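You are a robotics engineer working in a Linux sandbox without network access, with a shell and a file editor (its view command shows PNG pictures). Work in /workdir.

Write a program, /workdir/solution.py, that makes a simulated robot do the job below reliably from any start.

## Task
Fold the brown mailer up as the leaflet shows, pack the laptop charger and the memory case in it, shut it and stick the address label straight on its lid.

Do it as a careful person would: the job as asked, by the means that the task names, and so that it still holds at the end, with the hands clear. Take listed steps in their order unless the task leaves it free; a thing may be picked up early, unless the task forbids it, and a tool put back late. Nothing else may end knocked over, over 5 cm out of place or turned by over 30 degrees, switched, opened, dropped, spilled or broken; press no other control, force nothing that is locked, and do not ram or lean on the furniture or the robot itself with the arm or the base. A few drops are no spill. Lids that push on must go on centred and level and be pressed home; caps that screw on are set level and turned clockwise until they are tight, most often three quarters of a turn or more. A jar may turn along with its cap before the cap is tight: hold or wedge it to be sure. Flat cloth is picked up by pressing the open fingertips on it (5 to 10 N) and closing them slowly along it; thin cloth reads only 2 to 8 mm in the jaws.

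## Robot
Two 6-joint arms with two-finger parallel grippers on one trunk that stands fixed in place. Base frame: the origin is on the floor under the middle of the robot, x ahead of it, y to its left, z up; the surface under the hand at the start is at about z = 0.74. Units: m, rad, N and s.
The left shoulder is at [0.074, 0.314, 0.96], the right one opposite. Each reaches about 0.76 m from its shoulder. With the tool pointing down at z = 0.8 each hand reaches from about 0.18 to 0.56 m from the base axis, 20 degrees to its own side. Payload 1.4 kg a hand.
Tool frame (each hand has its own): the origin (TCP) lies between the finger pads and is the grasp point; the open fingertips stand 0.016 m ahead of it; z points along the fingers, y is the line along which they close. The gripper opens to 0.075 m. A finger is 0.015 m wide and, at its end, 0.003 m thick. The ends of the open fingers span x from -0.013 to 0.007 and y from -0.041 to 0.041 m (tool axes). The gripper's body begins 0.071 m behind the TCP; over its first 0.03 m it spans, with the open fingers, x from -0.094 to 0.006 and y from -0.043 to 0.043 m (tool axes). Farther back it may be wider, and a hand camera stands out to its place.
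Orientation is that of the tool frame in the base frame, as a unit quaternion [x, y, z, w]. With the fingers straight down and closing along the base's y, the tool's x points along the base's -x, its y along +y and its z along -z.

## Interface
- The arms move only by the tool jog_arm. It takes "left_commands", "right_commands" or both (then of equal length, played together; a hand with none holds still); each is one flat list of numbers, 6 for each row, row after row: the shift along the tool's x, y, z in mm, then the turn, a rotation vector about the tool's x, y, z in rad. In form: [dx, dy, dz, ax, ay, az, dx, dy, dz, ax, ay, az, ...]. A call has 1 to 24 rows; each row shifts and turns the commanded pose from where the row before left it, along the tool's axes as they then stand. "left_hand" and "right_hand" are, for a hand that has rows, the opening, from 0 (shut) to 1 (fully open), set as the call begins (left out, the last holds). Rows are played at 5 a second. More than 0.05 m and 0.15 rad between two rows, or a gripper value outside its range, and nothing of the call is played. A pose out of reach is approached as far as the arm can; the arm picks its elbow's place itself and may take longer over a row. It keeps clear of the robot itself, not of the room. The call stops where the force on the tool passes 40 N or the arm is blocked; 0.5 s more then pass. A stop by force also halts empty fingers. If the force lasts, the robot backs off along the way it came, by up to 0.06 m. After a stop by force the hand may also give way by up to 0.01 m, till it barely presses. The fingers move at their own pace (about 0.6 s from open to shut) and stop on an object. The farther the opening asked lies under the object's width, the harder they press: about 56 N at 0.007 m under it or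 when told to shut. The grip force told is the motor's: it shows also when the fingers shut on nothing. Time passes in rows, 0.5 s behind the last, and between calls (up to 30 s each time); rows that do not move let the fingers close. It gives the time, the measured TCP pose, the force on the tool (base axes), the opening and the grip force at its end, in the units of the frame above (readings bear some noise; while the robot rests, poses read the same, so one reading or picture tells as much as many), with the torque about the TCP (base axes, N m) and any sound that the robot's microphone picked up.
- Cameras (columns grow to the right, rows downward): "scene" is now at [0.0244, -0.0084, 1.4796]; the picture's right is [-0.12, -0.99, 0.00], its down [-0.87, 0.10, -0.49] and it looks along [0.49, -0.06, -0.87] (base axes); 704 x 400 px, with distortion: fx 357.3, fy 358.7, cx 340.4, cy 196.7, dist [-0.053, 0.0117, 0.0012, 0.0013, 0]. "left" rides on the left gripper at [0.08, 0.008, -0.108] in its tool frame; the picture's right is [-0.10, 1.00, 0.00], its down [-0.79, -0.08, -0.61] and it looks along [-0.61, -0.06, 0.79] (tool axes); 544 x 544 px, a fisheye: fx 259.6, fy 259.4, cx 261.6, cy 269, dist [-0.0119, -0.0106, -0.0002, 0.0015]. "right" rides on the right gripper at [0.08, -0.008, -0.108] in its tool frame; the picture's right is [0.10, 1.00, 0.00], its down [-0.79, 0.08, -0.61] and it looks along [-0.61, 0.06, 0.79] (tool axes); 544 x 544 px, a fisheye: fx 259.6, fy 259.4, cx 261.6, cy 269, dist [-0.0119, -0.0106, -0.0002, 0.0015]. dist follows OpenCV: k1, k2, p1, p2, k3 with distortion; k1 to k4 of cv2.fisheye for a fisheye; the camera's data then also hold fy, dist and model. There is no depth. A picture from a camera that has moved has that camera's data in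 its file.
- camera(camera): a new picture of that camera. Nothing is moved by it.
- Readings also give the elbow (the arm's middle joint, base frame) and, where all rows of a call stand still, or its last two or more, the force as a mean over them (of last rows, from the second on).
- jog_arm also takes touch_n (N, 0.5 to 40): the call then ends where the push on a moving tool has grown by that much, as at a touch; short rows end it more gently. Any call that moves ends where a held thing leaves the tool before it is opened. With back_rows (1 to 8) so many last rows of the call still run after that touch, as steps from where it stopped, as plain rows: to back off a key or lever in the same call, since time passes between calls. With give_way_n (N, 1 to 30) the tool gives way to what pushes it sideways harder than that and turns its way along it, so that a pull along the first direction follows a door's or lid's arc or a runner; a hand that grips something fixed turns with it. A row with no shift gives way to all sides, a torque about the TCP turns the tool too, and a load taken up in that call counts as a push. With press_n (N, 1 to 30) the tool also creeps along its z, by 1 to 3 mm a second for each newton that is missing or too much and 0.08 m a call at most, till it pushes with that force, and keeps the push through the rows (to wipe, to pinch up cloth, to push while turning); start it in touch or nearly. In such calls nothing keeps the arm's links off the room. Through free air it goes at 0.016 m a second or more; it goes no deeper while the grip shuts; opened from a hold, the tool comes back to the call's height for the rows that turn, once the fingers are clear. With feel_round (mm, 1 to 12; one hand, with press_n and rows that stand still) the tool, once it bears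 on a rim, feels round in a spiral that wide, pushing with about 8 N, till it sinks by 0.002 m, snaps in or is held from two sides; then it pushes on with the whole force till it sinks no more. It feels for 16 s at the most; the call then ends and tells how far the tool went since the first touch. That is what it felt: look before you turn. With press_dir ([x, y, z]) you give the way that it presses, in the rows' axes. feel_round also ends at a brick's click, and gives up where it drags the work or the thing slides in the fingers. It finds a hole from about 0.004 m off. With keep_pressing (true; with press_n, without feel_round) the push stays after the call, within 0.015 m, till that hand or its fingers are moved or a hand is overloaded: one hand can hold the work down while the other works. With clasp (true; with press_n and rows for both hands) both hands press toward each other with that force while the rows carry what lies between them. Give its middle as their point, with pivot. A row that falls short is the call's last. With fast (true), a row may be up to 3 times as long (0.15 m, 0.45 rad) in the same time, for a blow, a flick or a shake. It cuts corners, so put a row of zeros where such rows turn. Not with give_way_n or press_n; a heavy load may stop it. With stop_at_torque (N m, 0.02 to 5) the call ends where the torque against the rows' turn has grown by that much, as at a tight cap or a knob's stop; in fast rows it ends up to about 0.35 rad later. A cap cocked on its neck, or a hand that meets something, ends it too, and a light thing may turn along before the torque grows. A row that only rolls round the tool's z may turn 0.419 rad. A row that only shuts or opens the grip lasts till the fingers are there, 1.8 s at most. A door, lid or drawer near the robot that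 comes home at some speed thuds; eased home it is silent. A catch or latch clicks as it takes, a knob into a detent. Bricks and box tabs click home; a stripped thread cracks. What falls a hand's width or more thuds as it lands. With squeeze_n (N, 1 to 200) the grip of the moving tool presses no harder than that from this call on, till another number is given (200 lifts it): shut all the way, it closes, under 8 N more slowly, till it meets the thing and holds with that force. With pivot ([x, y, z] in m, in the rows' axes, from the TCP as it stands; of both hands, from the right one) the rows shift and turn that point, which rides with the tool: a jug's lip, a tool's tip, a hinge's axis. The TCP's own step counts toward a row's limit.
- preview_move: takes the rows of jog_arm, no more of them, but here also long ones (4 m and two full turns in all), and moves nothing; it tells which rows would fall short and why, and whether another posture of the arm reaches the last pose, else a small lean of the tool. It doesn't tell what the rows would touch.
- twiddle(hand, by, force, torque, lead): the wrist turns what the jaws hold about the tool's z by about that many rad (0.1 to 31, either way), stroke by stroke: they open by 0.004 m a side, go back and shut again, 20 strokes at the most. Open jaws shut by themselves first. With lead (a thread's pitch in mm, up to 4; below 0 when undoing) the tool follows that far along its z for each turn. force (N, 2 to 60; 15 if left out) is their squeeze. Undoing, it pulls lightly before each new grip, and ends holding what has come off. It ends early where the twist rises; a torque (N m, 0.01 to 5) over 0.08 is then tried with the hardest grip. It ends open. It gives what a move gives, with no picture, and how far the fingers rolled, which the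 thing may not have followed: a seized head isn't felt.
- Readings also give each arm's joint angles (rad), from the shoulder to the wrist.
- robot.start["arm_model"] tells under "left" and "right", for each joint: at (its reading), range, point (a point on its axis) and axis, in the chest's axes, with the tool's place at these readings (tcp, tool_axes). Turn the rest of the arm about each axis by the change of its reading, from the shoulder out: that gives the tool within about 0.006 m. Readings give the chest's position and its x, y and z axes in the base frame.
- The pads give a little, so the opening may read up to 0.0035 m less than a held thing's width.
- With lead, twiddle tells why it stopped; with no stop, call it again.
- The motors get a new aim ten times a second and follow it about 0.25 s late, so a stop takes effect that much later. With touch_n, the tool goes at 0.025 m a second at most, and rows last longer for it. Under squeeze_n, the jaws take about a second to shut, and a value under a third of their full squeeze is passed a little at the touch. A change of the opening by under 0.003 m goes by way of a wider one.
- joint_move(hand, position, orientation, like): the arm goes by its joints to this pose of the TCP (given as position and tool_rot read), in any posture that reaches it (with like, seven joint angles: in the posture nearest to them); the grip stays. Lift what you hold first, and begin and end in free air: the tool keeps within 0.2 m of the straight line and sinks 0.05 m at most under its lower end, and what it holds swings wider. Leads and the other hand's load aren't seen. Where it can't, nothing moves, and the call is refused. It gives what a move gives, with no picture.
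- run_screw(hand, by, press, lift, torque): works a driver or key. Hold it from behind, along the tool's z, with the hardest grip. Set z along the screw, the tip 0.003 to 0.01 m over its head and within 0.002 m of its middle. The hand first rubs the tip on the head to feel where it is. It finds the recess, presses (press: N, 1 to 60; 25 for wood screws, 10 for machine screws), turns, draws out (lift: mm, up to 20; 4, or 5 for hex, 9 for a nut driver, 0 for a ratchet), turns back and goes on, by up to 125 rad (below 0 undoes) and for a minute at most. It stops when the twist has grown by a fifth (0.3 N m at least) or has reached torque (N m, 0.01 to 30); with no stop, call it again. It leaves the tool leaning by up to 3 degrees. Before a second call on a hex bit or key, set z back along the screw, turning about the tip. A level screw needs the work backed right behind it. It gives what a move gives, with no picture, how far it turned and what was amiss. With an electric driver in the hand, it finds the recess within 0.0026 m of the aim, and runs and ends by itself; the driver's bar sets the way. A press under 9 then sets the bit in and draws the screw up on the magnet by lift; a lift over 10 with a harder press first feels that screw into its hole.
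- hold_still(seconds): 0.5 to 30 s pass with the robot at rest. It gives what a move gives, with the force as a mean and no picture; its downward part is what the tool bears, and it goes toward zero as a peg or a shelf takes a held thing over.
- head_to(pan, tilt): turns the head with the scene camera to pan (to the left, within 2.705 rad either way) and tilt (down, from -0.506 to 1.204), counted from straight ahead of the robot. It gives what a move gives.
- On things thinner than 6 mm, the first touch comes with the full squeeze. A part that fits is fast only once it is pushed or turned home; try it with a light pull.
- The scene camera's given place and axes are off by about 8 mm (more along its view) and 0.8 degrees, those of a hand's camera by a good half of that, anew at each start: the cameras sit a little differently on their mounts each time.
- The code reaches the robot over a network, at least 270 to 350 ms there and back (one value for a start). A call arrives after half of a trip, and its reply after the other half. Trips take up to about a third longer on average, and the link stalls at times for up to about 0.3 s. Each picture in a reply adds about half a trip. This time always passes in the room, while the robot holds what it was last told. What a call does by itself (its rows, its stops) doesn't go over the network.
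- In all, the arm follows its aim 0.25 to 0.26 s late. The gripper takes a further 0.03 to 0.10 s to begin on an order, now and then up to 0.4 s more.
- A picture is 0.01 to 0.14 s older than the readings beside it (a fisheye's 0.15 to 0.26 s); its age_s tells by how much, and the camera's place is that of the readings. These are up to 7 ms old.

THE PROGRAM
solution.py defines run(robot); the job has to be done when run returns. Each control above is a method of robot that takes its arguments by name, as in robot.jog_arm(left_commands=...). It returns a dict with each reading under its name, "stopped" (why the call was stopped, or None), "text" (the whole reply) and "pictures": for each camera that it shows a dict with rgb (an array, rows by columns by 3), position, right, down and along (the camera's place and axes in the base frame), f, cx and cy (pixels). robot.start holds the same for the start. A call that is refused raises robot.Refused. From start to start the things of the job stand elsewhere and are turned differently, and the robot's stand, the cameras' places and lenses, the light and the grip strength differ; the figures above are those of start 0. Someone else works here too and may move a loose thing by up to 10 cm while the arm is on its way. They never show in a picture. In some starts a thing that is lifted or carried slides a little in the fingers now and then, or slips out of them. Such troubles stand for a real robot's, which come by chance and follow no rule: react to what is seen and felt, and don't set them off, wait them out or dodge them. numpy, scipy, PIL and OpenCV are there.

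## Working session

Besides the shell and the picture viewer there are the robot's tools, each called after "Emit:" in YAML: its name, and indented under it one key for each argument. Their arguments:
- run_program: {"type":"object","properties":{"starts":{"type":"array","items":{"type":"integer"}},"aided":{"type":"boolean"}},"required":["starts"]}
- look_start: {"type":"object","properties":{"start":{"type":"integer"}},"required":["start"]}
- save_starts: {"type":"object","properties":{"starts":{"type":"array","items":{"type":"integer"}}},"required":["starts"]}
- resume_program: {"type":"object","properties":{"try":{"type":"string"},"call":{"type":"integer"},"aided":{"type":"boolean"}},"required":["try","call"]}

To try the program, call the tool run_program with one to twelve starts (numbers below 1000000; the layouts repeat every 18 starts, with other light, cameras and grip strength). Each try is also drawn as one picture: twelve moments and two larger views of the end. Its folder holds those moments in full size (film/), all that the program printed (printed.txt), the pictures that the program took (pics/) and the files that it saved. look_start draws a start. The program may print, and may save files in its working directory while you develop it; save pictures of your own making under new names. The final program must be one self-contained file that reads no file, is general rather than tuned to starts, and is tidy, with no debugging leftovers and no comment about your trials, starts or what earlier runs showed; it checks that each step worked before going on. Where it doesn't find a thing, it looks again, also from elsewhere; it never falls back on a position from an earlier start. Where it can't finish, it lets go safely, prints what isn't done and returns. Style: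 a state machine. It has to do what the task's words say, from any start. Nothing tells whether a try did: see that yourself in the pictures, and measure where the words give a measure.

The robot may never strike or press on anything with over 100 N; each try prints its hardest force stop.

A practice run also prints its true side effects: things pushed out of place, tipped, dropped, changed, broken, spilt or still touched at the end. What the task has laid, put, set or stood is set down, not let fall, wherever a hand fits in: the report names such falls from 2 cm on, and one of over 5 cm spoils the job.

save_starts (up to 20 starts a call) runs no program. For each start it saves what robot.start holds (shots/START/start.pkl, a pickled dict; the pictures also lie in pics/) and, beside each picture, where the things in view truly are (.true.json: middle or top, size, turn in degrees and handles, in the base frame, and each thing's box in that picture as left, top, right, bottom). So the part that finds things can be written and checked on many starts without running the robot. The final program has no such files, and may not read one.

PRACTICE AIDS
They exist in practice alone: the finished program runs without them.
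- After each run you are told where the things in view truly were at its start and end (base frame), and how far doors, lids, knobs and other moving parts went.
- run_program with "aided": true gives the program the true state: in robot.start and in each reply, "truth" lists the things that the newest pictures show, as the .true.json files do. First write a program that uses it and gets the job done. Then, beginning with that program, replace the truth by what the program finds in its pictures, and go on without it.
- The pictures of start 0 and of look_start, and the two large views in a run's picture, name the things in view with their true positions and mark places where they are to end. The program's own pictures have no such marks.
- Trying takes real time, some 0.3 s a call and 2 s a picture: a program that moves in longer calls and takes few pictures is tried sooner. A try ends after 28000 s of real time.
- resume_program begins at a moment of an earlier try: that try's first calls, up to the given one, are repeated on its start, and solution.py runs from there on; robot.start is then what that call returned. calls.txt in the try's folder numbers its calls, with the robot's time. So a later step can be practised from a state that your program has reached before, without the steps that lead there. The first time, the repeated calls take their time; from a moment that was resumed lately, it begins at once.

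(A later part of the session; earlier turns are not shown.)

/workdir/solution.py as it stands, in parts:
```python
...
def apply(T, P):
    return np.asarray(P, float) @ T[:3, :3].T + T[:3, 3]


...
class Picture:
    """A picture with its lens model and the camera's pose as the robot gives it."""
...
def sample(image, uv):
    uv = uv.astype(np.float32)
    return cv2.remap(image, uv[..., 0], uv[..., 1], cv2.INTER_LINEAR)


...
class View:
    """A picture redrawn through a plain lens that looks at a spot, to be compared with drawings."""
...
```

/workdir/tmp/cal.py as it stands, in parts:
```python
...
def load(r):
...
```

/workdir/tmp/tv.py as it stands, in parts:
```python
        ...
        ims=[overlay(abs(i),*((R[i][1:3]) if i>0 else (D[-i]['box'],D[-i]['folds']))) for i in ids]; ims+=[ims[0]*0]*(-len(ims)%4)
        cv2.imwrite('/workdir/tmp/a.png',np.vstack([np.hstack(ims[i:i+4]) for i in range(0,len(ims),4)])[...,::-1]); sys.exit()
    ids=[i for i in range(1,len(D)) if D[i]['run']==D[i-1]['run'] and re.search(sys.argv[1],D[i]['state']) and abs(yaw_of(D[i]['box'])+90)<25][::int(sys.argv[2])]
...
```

```bash
cd /workdir; for s in 3 4 2 15; do echo "=== $s"; awk '/MARK shut1/{f=1} /MARK shut2/{f=0} /MARK fetch/{f=0} f' runs/070_start$s/out.txt | grep -v -E "resync|MARK|behind|lid 70| rim l|41 109|43 94" | sed -E 's/ (l|r)(fe|be|i|o|t)=[0-9-]+//g; s/ F=8[0-9]//; s/\[-15\. [^]]*\] //' | cut -c1-120 | head -42; done
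```

```text
=== 3
#374 rim held l(94,-9,67)F(1,-1,18)w69 B=84 L=-4 T=51 lw=94 rw=94 |362,20,-89
#377 lid bent r(-12,-13,122)F(-1,3,2)w0 l(94,-10,67)F(1,-0,16)w70 B=89 L=53 T=51 lw=94 rw=94 |362,20,-89
#378 lid done r(-8,58,234)F(2,-2,-2)w0 B=91 L=25 T=51 lw=94 rw=94 |362,20,-89
#380 look q0.86 |364,20,-89 err1,1,-0.3/84 B=83/91 L=40/25! T=35/51! lw=88/94 rw=88/94
#382 above r(-19,-10,211)F(4,-4,-2)w70 B=91 L=25 T=50 lw=94 rw=94 |362,19,-89
#383 lowered r(-18,-30,143)F(-2,2,2)w70 B=91 L=39 T=71 lw=94 rw=94 |362,19,-89
#384 45 80 [-14.1 -61.3 127.6] r(-19,-25,124)F(5,-6,2)w73 B=91 L=44 T=77 lw=94 rw=94 |362,19,-89
#386 42 107 [-13.9 -55.6 105.3] r(-19,-27,110)F(0,-3,1)w57 B=91 L=55 T=93 lw=94 rw=94 |362,19,-89
#388 39 109 [-13.7 -47.5 100.1] r(-18,-20,107)F(1,-4,3)w57 B=91 L=56 T=108 lw=94 rw=94 |362,19,-89
#389 31 107 [-13.7 -51.4  84.3] r(-18,-25,95)F(-0,-2,3)w57 B=91 L=64 T=110 lw=94 rw=94 |362,19,-89
#390 24 106 [-14. -53.  71.] r(-18,-27,85)F(1,-3,1)w58 B=91 L=70 T=109 lw=94 rw=94 |362,19,-89
#391 eased r(-19,-34,84)F(1,-2,1)w66 B=91 L=67 T=98 lw=94 rw=94 |362,19,-89
#392 down r(-19,-38,76)F(3,-3,4)w75 B=91 L=80 T=95 lw=94 rw=94 |362,19,-89
#394 shut r(-19,-41,64)F(0,-1,8)w75 B=91 L=91 T=88 lw=94 rw=94 |362,19,-89
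#395 off r(-15,-40,124)F(-0,-1,-1)w75 B=91 L=91 T=88 lw=94 rw=94 |362,19,-89
#397 look q0.99 |363,20,-89 err-1,2,-0.3 B=91 L=92 T=88 lw=89 rw=88
=== 4
#543 rim held l(97,-8,66)F(0,2,17)w69 B=85 L=-5 T=51 lw=94 rw=94 |361,20,-89
#546 lid bent r(-12,-14,123)F(-1,3,2)w0 l(97,-9,66)F(0,1,18)w69 B=91 L=53 T=50 lw=94 rw=94 |360,20,-89
#547 lid done r(-10,60,234)F(2,-3,-3)w0 B=91 L=25 T=50 lw=94 rw=94 |360,20,-89
#549 look q0.87 |361,22,-89 err-2,1,-0.0/84 B=88/91 L=30 T=47/50 lw=88/94 rw=88/94
#551 above r(-21,1,221)F(5,-5,-2)w70 B=91 L=25 T=50 lw=94 rw=94 |360,20,-89
#552 lowered r(-20,-25,144)F(-3,2,3)w70 B=91 L=25 T=63 lw=94 rw=94 |360,20,-89
#553 45 80 [-14.9 -64.9 128.1] r(-19,-29,124)F(4,-6,2)w70 B=91 L=25 T=69 lw=94 rw=94 |360,20,-89
#555 42 107 [-14.1 -52.5 104.9] r(-19,-24,110)F(4,-6,3)w58 B=91 L=25 T=97 lw=94 rw=94 |360,20,-89
#557 39 109 [-14.5 -47.5 100.4] r(-19,-20,107)F(-3,1,1)w56 B=91 L=25 T=108 lw=94 rw=94 |360,20,-89
#558 31 107 [-14.2 -50.2  85.2] r(-18,-23,96)F(-1,-1,2)w58 B=91 L=25 T=109 lw=94 rw=94 |360,20,-89
#559 24 106 [-15.6 -52.9  71.4] r(-20,-27,85)F(-2,-1,1)w58 B=91 L=25 T=108 lw=94 rw=94 |360,20,-89
#560 eased r(-23,-31,88)F(-1,3,4)w66 B=91 L=25 T=98 lw=94 rw=94 |360,20,-89
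#561 down r(-26,-29,89)F(1,-1,6)w75 B=91 L=25 T=98 lw=94 rw=94 |360,20,-89
#563 shut r(-25,-34,68)F(1,-0,8)w75 B=91 L=25 T=92 lw=94 rw=94 |360,20,-89
#564 off r(-26,-32,129)F(2,-4,-2)w75 B=91 L=25 T=92 lw=94 rw=94 |360,20,-89
#566 look q0.99 |361,22,-89 err-2,1,-0.0 B=90 L=88 T=90 lw=88 rw=88
=== 2
#410 rim held l(91,-5,69)F(1,-2,19)w70 B=84 L=-4 T=50 lw=94 rw=94 |362,22,-88
#413 lid bent r(-16,-2,131)F(-0,4,3)w0 l(90,-6,69)F(1,-1,18)w70 B=91 L=44 T=50 lw=118 rw=94 |362,22,-89
#414 lid done r(-11,58,230)F(1,-3,-3)w0 B=91 L=20 T=50 lw=105 rw=94 |362,22,-89
#416 look q0.80 |387,21,-89 err2,24,0.2/84 B=90/91 L=32/20! T=36/50! lw=88/106! rw=90/94
#418 above r(-21,-13,213)F(3,-5,-4)w70 B=91 L=20 T=50 lw=106 rw=94 |362,22,-89
#419 lowered r(-21,-34,145)F(-2,1,3)w70 B=91 L=35 T=83 lw=112 rw=94 |362,22,-89
#420 45 80 [-16.2 -67.4 128.3] r(-21,-31,124)F(1,-3,4)w70 B=91 L=39 T=98 lw=114 rw=94 |362,22,-89
#422 42 107 [-15.5 -58.5 110.2] r(-20,-30,114)F(-1,-3,5)w58 B=90 L=47 T=116 lw=116 rw=94 |362,22,-89
#424 39 109 [-14.7 -56.8  98.5] r(-19,-29,104)F(-3,-4,5)w56 B=85 L=58 T=116 lw=116 rw=94 |362,22,-88
#425 31 107 [-14.9 -57.5  89. ] r(-19,-31,99)F(2,-8,9)w58 B=84 L=59 T=116 lw=116 rw=94 |364,22,-88
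#426 24 106 [-15.5 -57.8  76.5] r(-20,-32,90)F(1,-9,11)w60 B=84 L=62 T=116 lw=117 rw=94 |364,22,-88
#427 eased r(-20,-23,98)F(3,-2,6)w66 B=85 L=46 T=115 lw=106 rw=94 |365,22,-88
#428 down r(-23,-17,98)F(4,-3,10)w75 B=85 L=38 T=108 lw=103 rw=94 |365,22,-88
#430 shut r(-24,-7,91)F(4,-1,14)w75 B=85 L=53 T=108 lw=94 rw=94 |367,23,-88 tilt11
#431 off r(-22,-7,151)F(-4,3,-0)w75 B=85 L=28 T=67 lw=94 rw=94 |374,21,-89
WIDE 0.647333817974484
#433 look q0.65 |361,20,-89 err1,-13,-0.3 B=92 L=14 T=79 lw=93/94/90!/90! rw=88
=== 15
#377 rim held l(88,-6,68)F(2,-2,20)w70 B=84 L=-4 T=51 lw=93 rw=94 |361,21,-88
#380 lid bent r(-17,-1,129)F(1,2,2)w0 l(88,-7,67)F(1,-1,19)w70 B=91 L=45 T=50 lw=117 rw=94 |361,21,-88
#381 lid done r(-12,60,231)F(3,-4,-3)w0 B=91 L=21 T=50 lw=104 rw=94 |361,21,-88
#383 look q0.83 |369,20,-89 err1,8,-0.8/84 B=88/91 L=28/21 T=45/50 lw=88/105! rw=88/94
#385 above r(-16,1,225)F(3,-3,-2)w70 B=91 L=21 T=50 lw=105 rw=94 |361,21,-88
#386 lowered r(-18,-28,147)F(-3,3,2)w70 B=91 L=39 T=71 lw=113 rw=94 |361,21,-88
#387 45 80 [-14.8 -63.4 129.5] r(-19,-27,126)F(1,-2,3)w70 B=91 L=42 T=84 lw=115 rw=94 |361,21,-88
#389 42 107 [-16.4 -48.4 106.6] r(-21,-20,112)F(-1,-1,3)w58 B=91 L=45 T=115 lw=117 rw=94 |361,21,-88
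#391 39 109 [-16.3 -46.4 101.6] r(-21,-19,109)F(0,-2,4)w56 B=89 L=50 T=116 lw=115 rw=94 |361,21,-88
#392 31 107 [-16.7 -48.5  90.5] r(-21,-22,102)F(1,-2,6)w58 B=88 L=53 T=116 lw=116 rw=94 |361,21,-88
#393 24 106 [-16.  -38.8  77.2] r(-20,-14,93)F(3,-5,6)w61 B=85 L=54 T=116 lw=116 rw=94 |361,21,-88
#394 eased r(-24,-5,106)F(4,1,5)w65 B=88 L=30 T=85 lw=104 rw=94 |361,21,-88
#395 down r(-25,-8,107)F(4,0,12)w75 B=90 L=26 T=77 lw=105 rw=94 |361,21,-88
#397 shut r(-26,2,101)F(2,-0,16)w75 B=90 L=40 T=77 lw=102 rw=94 |363,22,-89 tilt11
#398 off r(-23,4,162)F(0,0,-1)w75 B=90 L=23 T=60 lw=97 rw=94 |372,22,-89
#400 look q0.86 |373,21,-89 err-0,1,-0.0 B=88 L=24 T=58 lw=90/93/90! rw=88
```

```bash
cd /workdir; cat > tmp/pv.py <<'E'
import sys,pickle; sys.path.insert(0,'/workdir')
from solution import *
ims=[]
for a in sys.argv[1:]:
    run,ns=a.split(':'); d=pickle.load(open(f'/workdir/runs/{run}/log.pkl','rb'))
    for n in map(int,ns.split(',')):
        e=min(d['log'],key=lambda e:abs(e['n']-n)); P=Picture(e['pic'])
        if e['cam']=='scene':
            v=View(P,P.pose,apply(e['box'],[0,0.0,0.05]),0.19,0.001); im=sample(P.rgb,v.uv)
        else: im=cv2.resize(P.rgb,(380,380))
        im=np.clip(im*(200/np.percentile(im,85)),0,255).astype(np.uint8)
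        ims.append(cv2.putText(im,f"{run} {e['n']} {e['tag']}",(5,20),0,0.5,(255,0,0),2))
ims+=[ims[0]*0]*(-len(ims)%4); cv2.imwrite('/workdir/tmp/a.png',np.vstack([np.hstack(ims[i:i+4]) for i in range(0,len(ims),4)])[...,::-1])
E
python3 tmp/pv.py 070_start1:420,438,458 070_start14:476,493 070_start15:400,420,440
```

```text
(no output)
```

View /workdir/tmp/a.png

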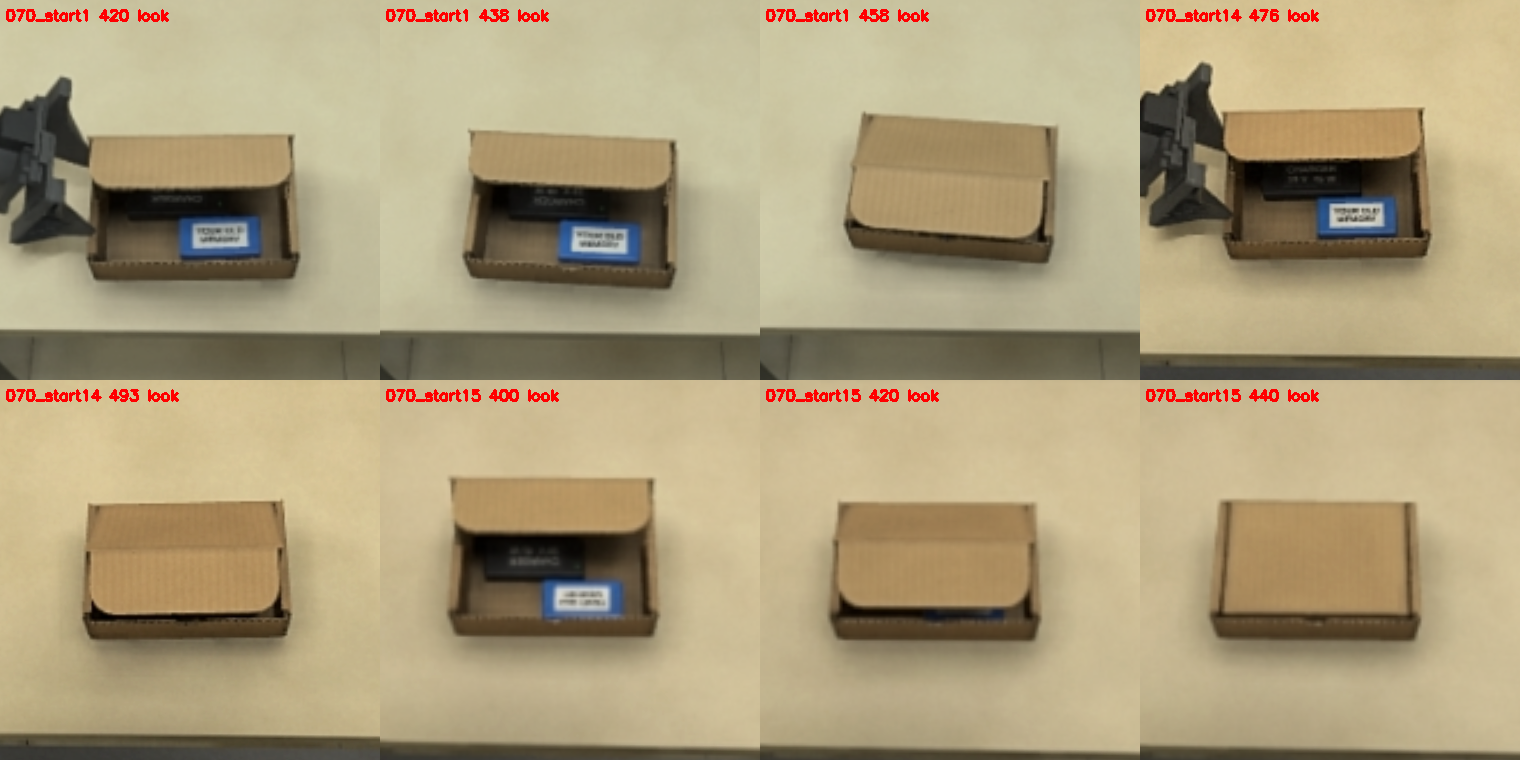

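```bash
cd /workdir; f(){ awk "/MARK $2 /{f=1} /MARK $3 /{f=0} f" runs/070_start$1/out.txt | grep -v -E "resync|MARK" | sed -E "$4" | cut -c1-${5:-130}; }; S='s/ (l|r)(fe|be|i|o|t|w)=[0-9-]+//g; s/ [FBLT]=[0-9-]+//g'; grep -h " rim l" runs/070_start{2,15,3,4,7}/out.txt | cut -c1-24 | tr '\n' ' '; echo; echo == 3; f 3 fetch_label1 xx "$S" | head -24; echo == 4; f 4 pack1 pack3 "$S"; f 4 pack10 pack11 "$S" | head -6; echo == 6; f 6 side_wall2 side_wall3 's/ l(fe|be|i|o|t|w)=[0-9-]+//g; s/ [FBLT]=[0-9-]+//g' | head -14; echo == 7;  f 7 fetch_label1 xx "$S"
```

```text
#409 rim l(89,-6,72)F(-0 #436 rim l(89,-5,72)F(0, #456 rim l(91,-9,72)F(1, #376 rim l(87,-6,72)F(1, #403 rim l(89,-7,72)F(1, #423 rim l(89,-7,71)F(0, #373 rim l(91,-8,71)F(0, #542 rim l(93,-8,71)F(1, #426 rim l(91,-6,72)F(-0 
== 3
  addres 456,-395,-114 err[ 0.1 -2.5] 0 z0.815 t0
camera [0, 180]
#403 look q0.99 |423,24,-76 err-0,1,0.0
  addres 456,-396,-114 err[-0.4 -2.7] 0 z0.815 t0
camera [0]
close address label 0.7438148043347994 (np.float64(1.6000000000000458), np.float64(0.4000000000000013))
  addres 454,-395,-114 err[-2.  -2.4] 0 z0.815 t0
#408 at label r(388,-105,77)F(-2,-1,1)w30 |422,23,-76
#409 pinched r(388,-100,84)F(-1,-1,3)w0 |422,23,-76
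#410 peeled r(411,-76,171)F(-1,0,-1)w0 |422,23,-76
  label [373.5   5.8  50. ] y52 t61 [ 0. 99.]
close address label -0.13335658448076967 (np.float64(59.99999999999997), np.float64(6.999999999999999))
in hand 0.03545542034823501 [-24.5  62.3] -6.999999999999997
  label [373.5   5.8  50. ] y52 t61 [ 0. 99.]
#416 laid r(17,-55,70)F(0,1,1)w0 |422,23,-76
  label [373.5   5.8  50. ] y52 t61 [ 0. 99.]
#419 pinned l(-20,-11,66)F(1,1,8)w0 |422,23,-76
  label [373.5   5.8  50. ] y52 t61 [ 0. 99.]
#420 opened r(18,-53,74)F(-0,-0,-1)w8 |422,23,-76
  label [373.5   5.8  50. ] y52 t61 [ 0. 99.]
#421 drawn r(17,-82,79)F(-0,1,1)w8 |422,23,-76
  label [373.5   5.8  50. ] y52 t61 [ 0. 99.]
#426 look q0.99 |423,24,-76 err-0,1,-0.2
on lid -0.055638889141115005 [40. 61.] 3.000000000000001
== 4
#403 look q0.98 |374,18,-94 err-2,-0,0.0/26
  memory 465,276,-85 err[3. 4.] 0 z0.748 t0
  laptop 284,311,90 err[0. 3.] 0 z0.751 t0
close laptop charger 0.5319450896529397 (np.float64(19.000000000000018), np.float64(2.3999999999999995))
  laptop 284,330,88 err[ 0.3 22. ] -2 z0.751 t0
#407 look q0.98 |374,18,-94 err-2,-0,-0.2/26
  memory 465,276,-87 err[3. 4.] -2 z0.748 t0
  laptop 284,311,91 err[-0.4  3. ] 1 z0.751 t0
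close laptop charger 0.5282158045157253 (np.float64(20.000000000000018), np.float64(3.0000000000000004))
  laptop 285,331,88 err[ 1.1 23. ] -2 z0.751 t0
#439 look q0.98 |374,18,-94 err-2,-0,-0.2/26
  memory 465,276,-87 err[3. 4.] -2 z0.748 t0
  laptop 284,311,91 err[-0.2  3. ] 1 z0.751 t0
close laptop charger 0.5797713932842077 (np.float64(14.79999999999998), np.float64(3.0000000000000013))
  laptop 284,326,88 err[ 0.2 17.8] -2 z0.751 t0
#443 gripped l(301,-114,10)F(-1,-1,1)w45 |374,16,-94
== 6
#331 hold l(16,5,2)F(4,-4,26)w0 rbe=84 rfe=90 ri=15 |373,48,-95
#333 under r(219,26,15)F(4,-13,14)w0 rbe=84 rfe=90 ri=12 rt=-2 |374,48,-95
#334 arc r(175,23,84)F(0,-1,-1)w0 rbe=84 rfe=90 ri=12 rt=-2 |374,48,-95
#347 shut [ 95.6 -44.4  79.2] r(96,20,21)F(-1,-0,-0)w8 rbe=90 rfe=90 ri=12 rt=-2 |374,48,-95
#348 press 10 [100.1 -52.   66.5] 8.3 0.4 r(101,12,7)F(1,-1,10)w8 rbe=84 rfe=90 ri=12 rt=-2 |374,48,-95
#349 press 16 [100.1 -51.   65.2] 8.5 0.6 r(101,13,7)F(2,1,14)w8 rbe=84 rfe=90 ri=12 |374,48,-95
#350 press 22 [100.2 -48.9  63.9] 8.5 0.9 r(101,16,6)F(2,0,16)w8 rbe=84 rfe=89 ri=12 |374,48,-95
#351 press 28 [100.1 -47.   62.2] 8.5 2.2 r(101,19,5)F(4,1,22)w8 rbe=84 rfe=90 ri=12 |374,48,-95
#352 press 34 [101.9 -48.5  59.9] 8.5 2.0 r(103,17,3)F(5,1,27)w8 rbe=85 rfe=90 ri=12 |374,48,-95
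#353 press 40 [103.4 -50.1  56.5] 8.6 2.9 r(105,15,-1)F(5,0,31)w9 rbe=85 rfe=90 ri=12 |374,48,-95
#354 press 43 [103.4 -50.2  56.3] 8.6 2.3 r(105,15,-1)F(6,0,34)w9 rbe=85 rfe=91 ri=12 |374,48,-95
#355 press 45 [103.3 -50.3  56.1] 8.6 2.2 r(104,15,-1)F(6,0,33)w9 rbe=85 rfe=91 ri=12 |374,48,-95
#356 press 47 [103.1 -50.1  56.1] 8.5 1.9 r(104,15,-1)F(5,-0,32)w8 rbe=86 rfe=92 ri=12 |374,48,-95
#357 press 49 [102.9 -49.9  56. ] 8.6 2.4 r(104,16,-1)F(4,-0,32)w9 rbe=86 rfe=92 ri=12 |374,48,-95
== 7
  addres 323,-483,-105 err[ 1.2 -4.2] 0 z0.815 t0
camera []
#456 look q0.99 |425,27,-75 err-1,1,-0.3
  addres 323,-483,-105 err[ 1.2 -4.2] 0 z0.815 t0
camera []
close address label 0.6183641470253423 (np.float64(2.599999999999991), np.float64(0.4000000000000022))
  addres 322,-480,-105 err[-0.  -1.2] -0 z0.815 t0
MISS right 0 8 [ -46.8  -22.   172.7   -3.1   67.6 -115.7]
MISS right 0 5 [ -40.1  -13.8  172.7  -17.1   72.8 -109.8]
#461 at label r(439,-269,72)F(1,-1,2)w30 |424,25,-75
MISS right 0 5 [ -40.1  -13.8  172.7  -17.1   72.8 -109.8]
#462 pinched r(447,-261,86)F(1,0,-1)w0 |424,25,-75 stopped in row 2 (right hand): the force on the tool passed 
#463 peeled r(461,-234,167)F(1,-0,-0)w0 |424,25,-75
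  label [ 470.  -220.2   75. ] y-33 t0 [75. 75.]
close address label 0.5599392188032204 (np.float64(12.9999999999999), np.float64(2.9999999999999996))
  addres 334,-486,-108 err[ 0.7 -0.4] -0 z0.815 t0
#467 look q0.99 |425,26,-75
  addres 335,-490,-108 err[ 1.6 -4.3] -0 z0.815 t0
camera []
close address label 0.6493723820973885 (np.float64(3.4000000000000696), np.float64(2.16612005980758e-16))
  addres 333,-486,-108 err[ 0.2 -0.2] -0 z0.815 t0
MISS right 0 7 [ -38.8  -18.5  172.7  -11.    75.8 -106.5]
MISS right 0 3 [ -34.6   -8.6  172.7  -26.2   79.4 -102.8]
#472 at label r(447,-258,73)F(1,-1,1)w30 |424,25,-75
MISS right 0 3 [ -34.6   -8.6  172.7  -26.2   79.4 -102.8]
#473 pinched r(445,-262,74)F(-11,-9,10)w5 |424,25,-75
#474 peeled r(470,-225,171)F(-0,-2,-1)w0 |424,25,-75
  label [ 485.9 -199.6  134. ] y-33 t53 [ 90. 178.]
close address label -0.10163319418977414 (np.float64(59.99999999999994), np.float64(14.0))
in hand 0.8667488447081884 [3.3 3.6] 0.3999999999999991
  label [ 19.4  -1.1 133. ] y0 t33 [105. 161.]
#480 laid r(15,-50,77)F(0,-0,3)w0 |424,25,-75
  label [14.6  0.2 72. ] y-1 t2 [63. 81.]
#483 pinned l(-20,-11,66)F(4,-4,8)w0 |424,25,-75
  label [14.6  0.2 72. ] y-1 t2 [63. 81.]
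#484 opened r(17,-51,73)F(-0,0,-2)w8 |424,25,-75
  label [15.3 -1.  68. ] y-1 t2 [63. 74.]
#485 drawn r(15,-81,78)F(-0,1,-1)w8 |424,25,-75
  label [15.3 -1.  65. ] y-1 t2 [63. 66.]
#490 look q0.98 |426,26,-76
on lid 0.9629326977548914 [15.4 -1.6] -0.9999999999999972
  label [15.3 -1.  64. ] y-1 t2 [62. 66.]
#494 lid held l(64,-1,66)F(1,-3,11)w0 |424,25,-75
#517 look q0.99 |427,27,-76
on lid 0.9641851025769951 [15.6 -2. ] -0.5999999999999976
  label [15.3 -1.  64. ] y-1 t2 [61. 66.]
```

```bash
cd /workdir; python3 tmp/pv.py 070_start3:407,411,426 070_start4:405 070_start7:460,464,471 070_start6:327; for s in 2 15 4; do awk '/MARK fetch_label1 /{f=1} f' runs/070_start$s/out.txt | grep -E "camera|close|addres|at label|pinched|peeled|in hand|on lid|MISS" | sed -E 's/ [a-zA-Z]+=[0-9-]+//g; s/np.float64//g; s/(\.[0-9]{2})[0-9]+/\1/g' | cut -c1-110 | tr '\n' ';'; echo; echo; done;  awk '/MARK side_wall3 /{f=1} f' runs/070_start6/out.txt | grep -E "under|look" | sed -E 's/ l[a-z]+=[0-9/!-]+//g' | cut -c1-120 | head -8; grep -h under runs/070_start*/out.txt | grep -E "[lr]\(2[0-9]{2}" | sed -E 's/ [FBLT]=[0-9-]+//g; s/ [lr](fe|be|w|o|t)=[0-9-]+//g' | cut -c1-75 | head -24
```

```text
  addres 472,-355,-107 err[-0.6 -4.2] -0 z0.81 t0;camera [0, 180];  addres 472,-355,-107 err[-0.6 -4.2] -0 z0.81 t0;camera [0, 180];close address label 0.77 ((3.00), (0.39));  addres 470,-352,-107 err[-2.9 -1.4] -0 z0.81 t0;#484 at label r(353,-87,77)F(0,-2,-3)w30 |419,25,-75;#485 pinched r(356,-80,92)F(-5,-5,6)w0 |419,25,-75;#486 peeled r(373,-55,170)F(0,0,-1)w0 |419,25,-75;close address label 0.09 ((60.00), (6.00));in hand 0.84 [1.6 4.1] -2.99;on lid 0.96 [15.4 -0.6] 2.00;on lid 0.95 [17. -0.] 1.00;

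  addres 429,-428,-71 err[ 3.6 -2.1] 1 z0.81 t0;camera [180];  addres 428,-428,-71 err[ 2.7 -2.4] 1 z0.81 t0;camera [180];close address label 0.74 ((1.40), (0.99));  addres 427,-427,-72 err[ 1.7 -1.3] -0 z0.81 t0;#452 at label r(411,-230,77)F(1,-1,0)w30 |427,29,-66;#453 pinched r(414,-224,92)F(-3,-2,5)w0 |427,29,-66;#454 peeled r(417,-191,172)F(0,1,-0)w0 |427,29,-66;close address label -0.67 ((24.00), (1.27e-15));in hand 0.73 [1.2 8.6] -0.99;on lid 0.96 [16. -4.] 1.45e-15;on lid 0.96 [15.6 -4. ] 0.39;

  addres 383,-423,-112 err[ 1.4 -3.1] -0 z0.81 t0;camera [];  addres 384,-423,-112 err[ 1.7 -2.6] -0 z0.81 t0;camera [];close address label 0.55 ((2.39), (7.15e-16));  addres 381,-422,-112 err[-0.7 -2. ] -0 z0.81 t0;MISS right 0 3 [ -1.3  -8.3 172.7 -27.7 105.8 -72.8];#577 at label r(399,-177,75)F(-1,0,-2)w30 |421,22,-77;#578 pinched r(404,-169,90)F(-6,-8,8)w0 |421,22,-77;#579 peeled r(423,-146,170)F(-1,-0,-1)w0 |421,22,-77;close address label -0.23 ((60.0), (14.0));in hand 0.86 [-0.1  8.1] -3.39;on lid 0.95 [18.6  0. ] 1.00;on lid 0.96 [19.   0.4] 1.00;

#369 under r(219,31,19)F(9,-13,21)w0 B=84 F=91 L=-12 rbe=84 rfe=88 ri=12 |376,45,-95
#399 look q0.97 |379,50,-95 err-0,-1,0.0 F=90 B=83 L=-12 rfe=80 rbe=84 ri=10
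#409 look q0.97 |351,48,-90 err-1,0,-0.5 F=85 B=84 L=-12 rfe=81 rbe=83 ri=12
#415 under r(222,31,18)F(8,-14,21)w0 B=84 F=87 L=-11 rbe=84 rfe=82 ri=12 |352,45,-90
#445 look q0.97 |355,52,-90 err-1,0,-0.5 F=90 B=84 L=-13 rfe=78 rbe=83 rt=11
#451 under r(223,31,19)F(8,-16,24)w0 B=84 F=91 L=-11 rbe=84 rfe=80 ri=12 |357,49,-90
#481 look q0.97 |360,57,-91 err-1,0,0.3 F=90 B=85 L=-14 rfe=86 rbe=84 rt=7
#487 under r(221,29,19)F(7,-14,21)w0 B=84 F=91 L=-11 rbe=84 rfe=85 ri=12 |362,54,-91
#231 under l(224,22,3)F(5,1,-3)w0 li=15 ri=16 |364,19,-90
#279 under r(225,25,2)F(7,-3,5)w0 li=99 ri=16 |373,14,-91
#291 under l(224,22,2)F(9,-1,5)w0 li=16 ri=24 |370,23,-94
#339 under r(218,24,4)F(2,-0,2)w0 li=100 ri=25 |377,18,-93
#196 under l(223,23,4)F(6,2,-1)w0 li=17 ri=25 |374,19,-95
#243 under r(218,21,4)F(3,-1,-1)w0 li=100 ri=26 |376,18,-95
#182 under l(224,23,3)F(8,-3,3)w0 li=16 ri=16 |356,26,-90
#229 under r(217,25,5)F(1,1,1)w0 li=97 ri=16 |360,37,-90
#275 under r(211,26,9)F(1,-1,3)w0 li=97 ri=33 |354,20,-90
#198 under l(226,23,2)F(7,-2,2)w0 li=15 ri=23 |363,19,-91
#245 under r(217,23,5)F(4,-1,0)w0 li=99 ri=26 |371,16,-91
#328 under l(223,24,5)F(6,3,-1)w0 li=16 ri=22 |367,19,-96
#375 under r(217,22,3)F(4,-1,1)w0 li=96 ri=26 |373,15,-95
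#285 under l(222,24,4)F(5,-0,2)w0 li=17 ri=15 |370,50,-95
#333 under r(219,26,15)F(4,-13,14)w0 li=101 ri=12 |374,48,-95
#369 under r(219,31,19)F(9,-13,21)w0 li=102 ri=12 |376,45,-95
#415 under r(222,31,18)F(8,-14,21)w0 li=102 ri=12 |352,45,-90
#451 under r(223,31,19)F(8,-16,24)w0 li=102 ri=12 |357,49,-90
#487 under r(221,29,19)F(7,-14,21)w0 li=102 ri=12 |362,54,-91
#523 under r(222,30,20)F(9,-14,23)w0 li=102 ri=12 |366,58,-91
#559 under r(222,30,18)F(8,-15,19)w0 li=102 ri=12 |370,64,-92
#253 under l(224,23,6)F(6,1,0)w0 li=15 ri=16 |358,21,-96
#299 under r(227,21,2)F(9,-4,7)w0 li=99 ri=15 |362,18,-95
```

View /workdir/tmp/a.png

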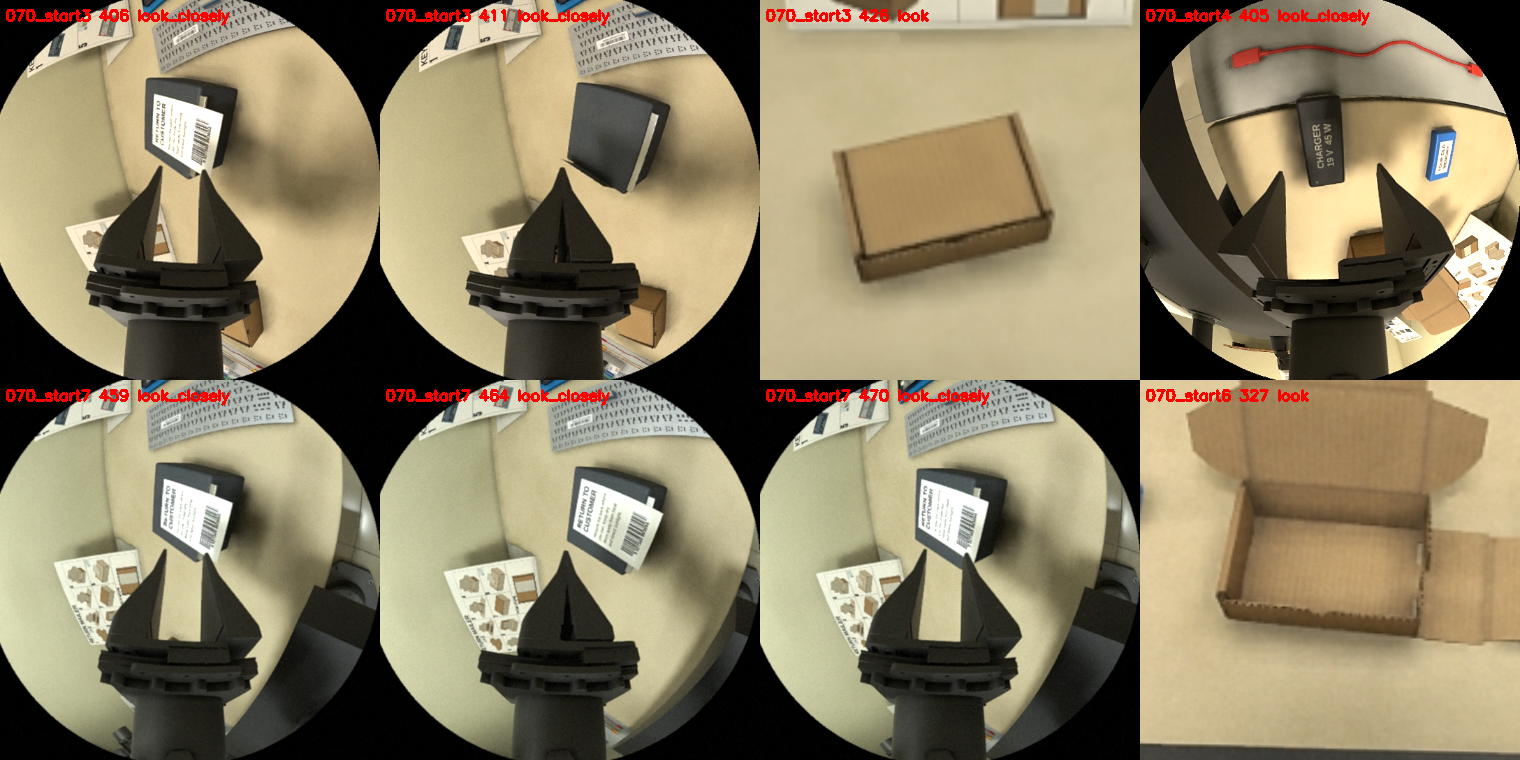

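```bash
cd /workdir; f(){ awk "/MARK $2 /{f=1} /MARK $3 /{f=0} f" runs/070_start$1/out.txt | grep -E "$4" | sed -E 's/ (l|r)(fe|be|i|o|t|w)=[0-9/!-]+//g; s/ [BLT]=[0-9/!-]+//g; s/\/[0-9]+\// /' | cut -c1-${5:-105}; }; echo == 4; f 4 nick_front1 back_wall1 "look|felt|nicked" | head -20;  f 4 nick_front1 back_wall1 "dragged" | head -6; echo == 14; f 14 front_wall1 ears1 "look|before|upright|over"; echo == 6; f 6 front_wall1 ears1 "look|before|upright|over"; echo == 4back; awk "/MARK back_wall1 /{f=1} /MARK back_wall2 /{f=0} f" runs/070_start4/out.txt | grep -E "beside|under|lift|look" | cut -c1-130; echo == 2side; awk "/MARK side_wall2 /{f=1} /MARK side_wall3 /{f=0} f" runs/070_start2/out.txt | grep -E "hold|shut|press|look" | sed -E 's/ (l)(fe|be|i|o|t|w)=[0-9/!-]+//g; s/ [BLT]=[0-9/!-]+//g' | cut -c1-150 | sed -n '1,4p;11,14p'; grep -h -E "^cal|^seat" runs/070*/out.txt | cut -c1-110 | head -9
```

```text
== 4
#141 look q0.96 |355,22,-94 err-1,-0,0.5
#149 look q0.95 |355,22,-94 err-1,-0,0.5
#157 look q0.95 |355,24,-94 err-2,-0,-0.5
#165 look q0.95 |355,22,-93 err-2,-0,-0.2
#168 felt 15.2 [  52.8 -124.5    0.6] l(52,-94,1)F(-1,-2,20)w62 |354,20,-93
#171 nicked l(53,-100,118)F(-3,4,0)w73 |352,21,-93
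#173 look q0.96 |352,23,-93 err-2,-1,-0.2
#181 look q0.95 |356,22,-92 err-2,-0,0.5
#189 look q0.96 |356,22,-92 err-3,-0,-0.5
#197 look q0.95 |356,22,-92 err-3,-0,-0.5
#205 look q0.95 |356,22,-92 err-3,-0,-0.5
#208 felt 14.0 [  51.5 -124.2    0. ] l(51,-92,1)F(-1,-3,21)w64 |356,19,-92
#211 nicked l(52,-98,113)F(1,-1,-3)w74 F=13 |353,20,-92
#213 look q0.96 |353,22,-92 err-2,-0,-0.2 F=11
#221 look q0.96 |356,22,-92 err-2,-1,0.0 F=13
#229 look q0.95 |357,22,-92 err-2,-0,0.0 F=11
#237 look q0.96 |356,22,-92 err-2,-1,0.0 F=13
#245 look q0.96 |357,22,-92 err-2,-0,0.0 F=11
#248 felt 13.0 [  52.  -123.1   -0.1] l(52,-91,1)F(-2,-2,20)w64 F=13 |356,19,-92
#251 nicked l(55,-95,118)F(-2,2,-1)w74 F=21 |357,19,-92
#136 dragged l(131,29,3)F(-0,-5,8)w0 r(133,16,3)F(-1,-6,9)w0 |355,21,-94
#137 dragged l(132,29,3)F(-1,-5,9)w0 r(136,29,3)F(-1,-6,8)w0 |355,21,-94
#138 dragged l(132,30,3)F(-2,-7,10)w0 r(136,33,3)F(0,-6,8)w0 |355,21,-94
#144 dragged l(132,27,3)F(-1,-4,9)w0 r(133,16,2)F(-2,-7,9)w0 |355,21,-94
#145 dragged l(132,28,3)F(-1,-6,9)w0 r(136,28,3)F(-1,-6,9)w0 |355,21,-93
#146 dragged l(133,28,2)F(-1,-6,9)w0 r(136,33,3)F(1,-6,8)w0 |355,21,-93
== 14
#188 before [  78.5 -114.9   11. ] l(80,-78,14)F(-2,-4,0)w75 F=21 |373,19,-92
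#189 upright [  82.4 -102.5   42.3] l(83,-65,44)F(0,0,-2)w75 F=21 |380,22,-96 stopped in row 8 (right han
#191 over l(93,29,31)F(0,-4,2)w54 r(4,20,6)F(-0,-1,-0)w0 F=21 |380,22,-96
#196 look q0.97 |380,22,-96 err-0,0,0.3 F=21
#204 look q0.97 |365,20,-92 err-0,-1,0.0 F=22
#211 before [  79.8 -111.    16.3] l(81,-74,19)F(2,-5,1)w75 F=25 |369,22,-92
#212 upright [ 86.  -85.1  48.4] l(87,-48,47)F(1,-10,-0)w75 F=48 |375,24,-96
#214 over l(94,24,27)F(2,-4,1)w54 r(5,25,2)F(2,-2,21)w0 F=23 |381,25,-99
#219 look q0.97 |381,26,-99 err0,-1,-0.0 F=23
#227 look q0.97 |364,20,-93 err-0,-1,0.0 F=23
#234 before [  81.  -112.3   16.9] l(83,-75,20)F(1,-5,1)w75 F=26 |366,20,-93
#235 upright [ 85.7 -85.2  50.8] l(87,-48,50)F(-0,-7,-2)w75 F=56 |370,22,-96
#237 over l(94,-13,23)F(1,-8,2)w54 r(8,23,2)F(2,-2,22)w0 F=93 |376,23,-99
#242 look q0.97 |378,23,-99 err0,1,-0.0 F=50
#250 look q0.97 |364,17,-93 err-0,0,0.0 F=50
#257 before [ 76.7 -78.5  45.2] l(78,-41,51)F(0,-3,-1)w75 F=72 |364,18,-93
#258 upright [ 77.4 -65.   53.9] l(79,-28,56)F(1,-4,-1)w75 F=86 |365,18,-93
#260 over l(85,-4,30)F(-0,-6,6)w54 r(8,16,2)F(4,-3,23)w0 F=137 |365,18,-93
#265 look q0.97 |366,19,-94 err-0,-0,0.5 F=80
== 6
#228 before [  74.  -113.9   18.9] l(75,-77,22)F(-1,-4,-0)w75 F=26 |360,43,-94
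#229 upright [ 78.6 -87.5  52.3] l(79,-50,51)F(-0,-7,-0)w75 F=59 |363,44,-95
#231 over l(89,34,35)F(-0,-3,1)w54 r(3,19,5)F(1,-0,2)w0 F=28 |371,46,-99
#236 look q0.96 |370,45,-100 err-0,-1,-0.5 F=29
#244 look q0.96 |363,45,-93 err-0,-0,-0.2 F=27
#251 before [  74.6 -111.2   22.5] l(76,-74,25)F(-0,-3,1)w75 F=32 |364,46,-93
#252 upright [ 78.  -77.9  50.8] l(79,-40,51)F(0,-6,0)w75 F=70 |366,47,-95
#254 over l(83,0,31)F(-1,-6,6)w54 r(6,17,1)F(3,-3,23)w0 F=136 |367,47,-95
#259 look q0.96 |367,48,-95 err-0,0,-0.2 F=80
== 4back
#259 beside l(163,193,8)F(-1,-2,0)w0 F=21 li=16 lw=23 ri=22 |357,19,-92
#260 under l(94,199,14)F(5,0,-3)w0 B=2 F=21 T=-5 li=16 lw=52 ri=22 |357,19,-92
#261 lift l(80,111,103)F(-2,-7,2)w0 B=66 F=21 L=7 li=16 lw=28 ri=22 |359,17,-94
#270 look q0.97 |359,17,-94 err-2,-1,0.3 F=20 B=66 L=-5 lw=25 li=18/16 ri=20/22
== 2side
#227 hold l(14,6,4)F(4,-3,27)w0 F=84 rbe=88 rfe=86 ri=16 |360,26,-90
#243 shut [ 96.7 -40.3  76. ] r(98,24,18)F(-1,0,-1)w9 F=84 rbe=80 rfe=80 ri=54 ro=22 rt=6 |361,142,-92
#244 press 10 [103.7 -47.2  62.7] 8.4 0.1 r(106,16,3)F(3,-4,10)w8 F=84 rbe=80 rfe=80 ri=51 ro=20 rt=5 |362,143,-92
#245 press 16 [102.9 -48.4  61.8] 8.4 0.0 r(105,15,2)F(4,-5,15)w8 F=84 rbe=80 rfe=80 ri=52 ro=20 rt=5 |362,143,-92
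#252 press 40 [105.3 -53.6  53.8] 8.1 0.1 r(110,12,-3)F(6,-11,35)w8 F=84 rbe=79 rfe=79 ri=54 ro=17 rt=6 |365,144,-94
#253 press 41 [102.  -47.2  60.8] 8.7 0.0 r(107,21,7)F(1,0,1)w9 F=84 rbe=79 rfe=78 ri=50 ro=20 rt=5 |367,144,-95 stopped in row 3 (right hand): the fo
#259 look q0.96 |370,145,-97 err-1,0,-0.7 F=82/84 rfe=78 rbe=78 ro=26 rt=5 ri=17
seat 0.602 [-0.   0.8  1.2  4.4  1.3 -0.9] [4.2 3.9 1.1]
cal [367.8 -61.3 740. ] [1.9 0.9 0.9 2.5 1.  1.3 2.3 1.2 0.7 1.7 1.4 1.8 1.5 1.9]
seat 0.612 [-3.3 -5.8  7.1  8.3  1.4  0.2] [ 0. -0.  0.]
seat 0.8177966101694916 [ 0.  -2.5 -3.9 -3.1  1.7 -1.1] [-2.9 -3.3 -0.5]
cal [347.8 -69.8 740. ] [2.4 1.  1.6 2.  1.3 1.5 2.2 0.7 1.1 1.2 0.9 1.2 1. ]
seat 0.818 [ 1.5  2.3 -8.2 -4.9  3.7 -0.2] [-0.  0. -0.]
seat 0.4969574036511156 [-0.   0.1  0.1 -2.9 13.5 -8.7] [11.5  0.4  0.8]
cal [355.  -87.4 740. ] [1.7 1.5 2.3 1.  1.8 1.2 1.9 0.9 0.9 0.4 1.6 0.9 1.7 1.9]
seat 0.512 [  3.6   2.7  -0.9  -3.7  12.3 -17.8] [-0.  0. -0.]
```

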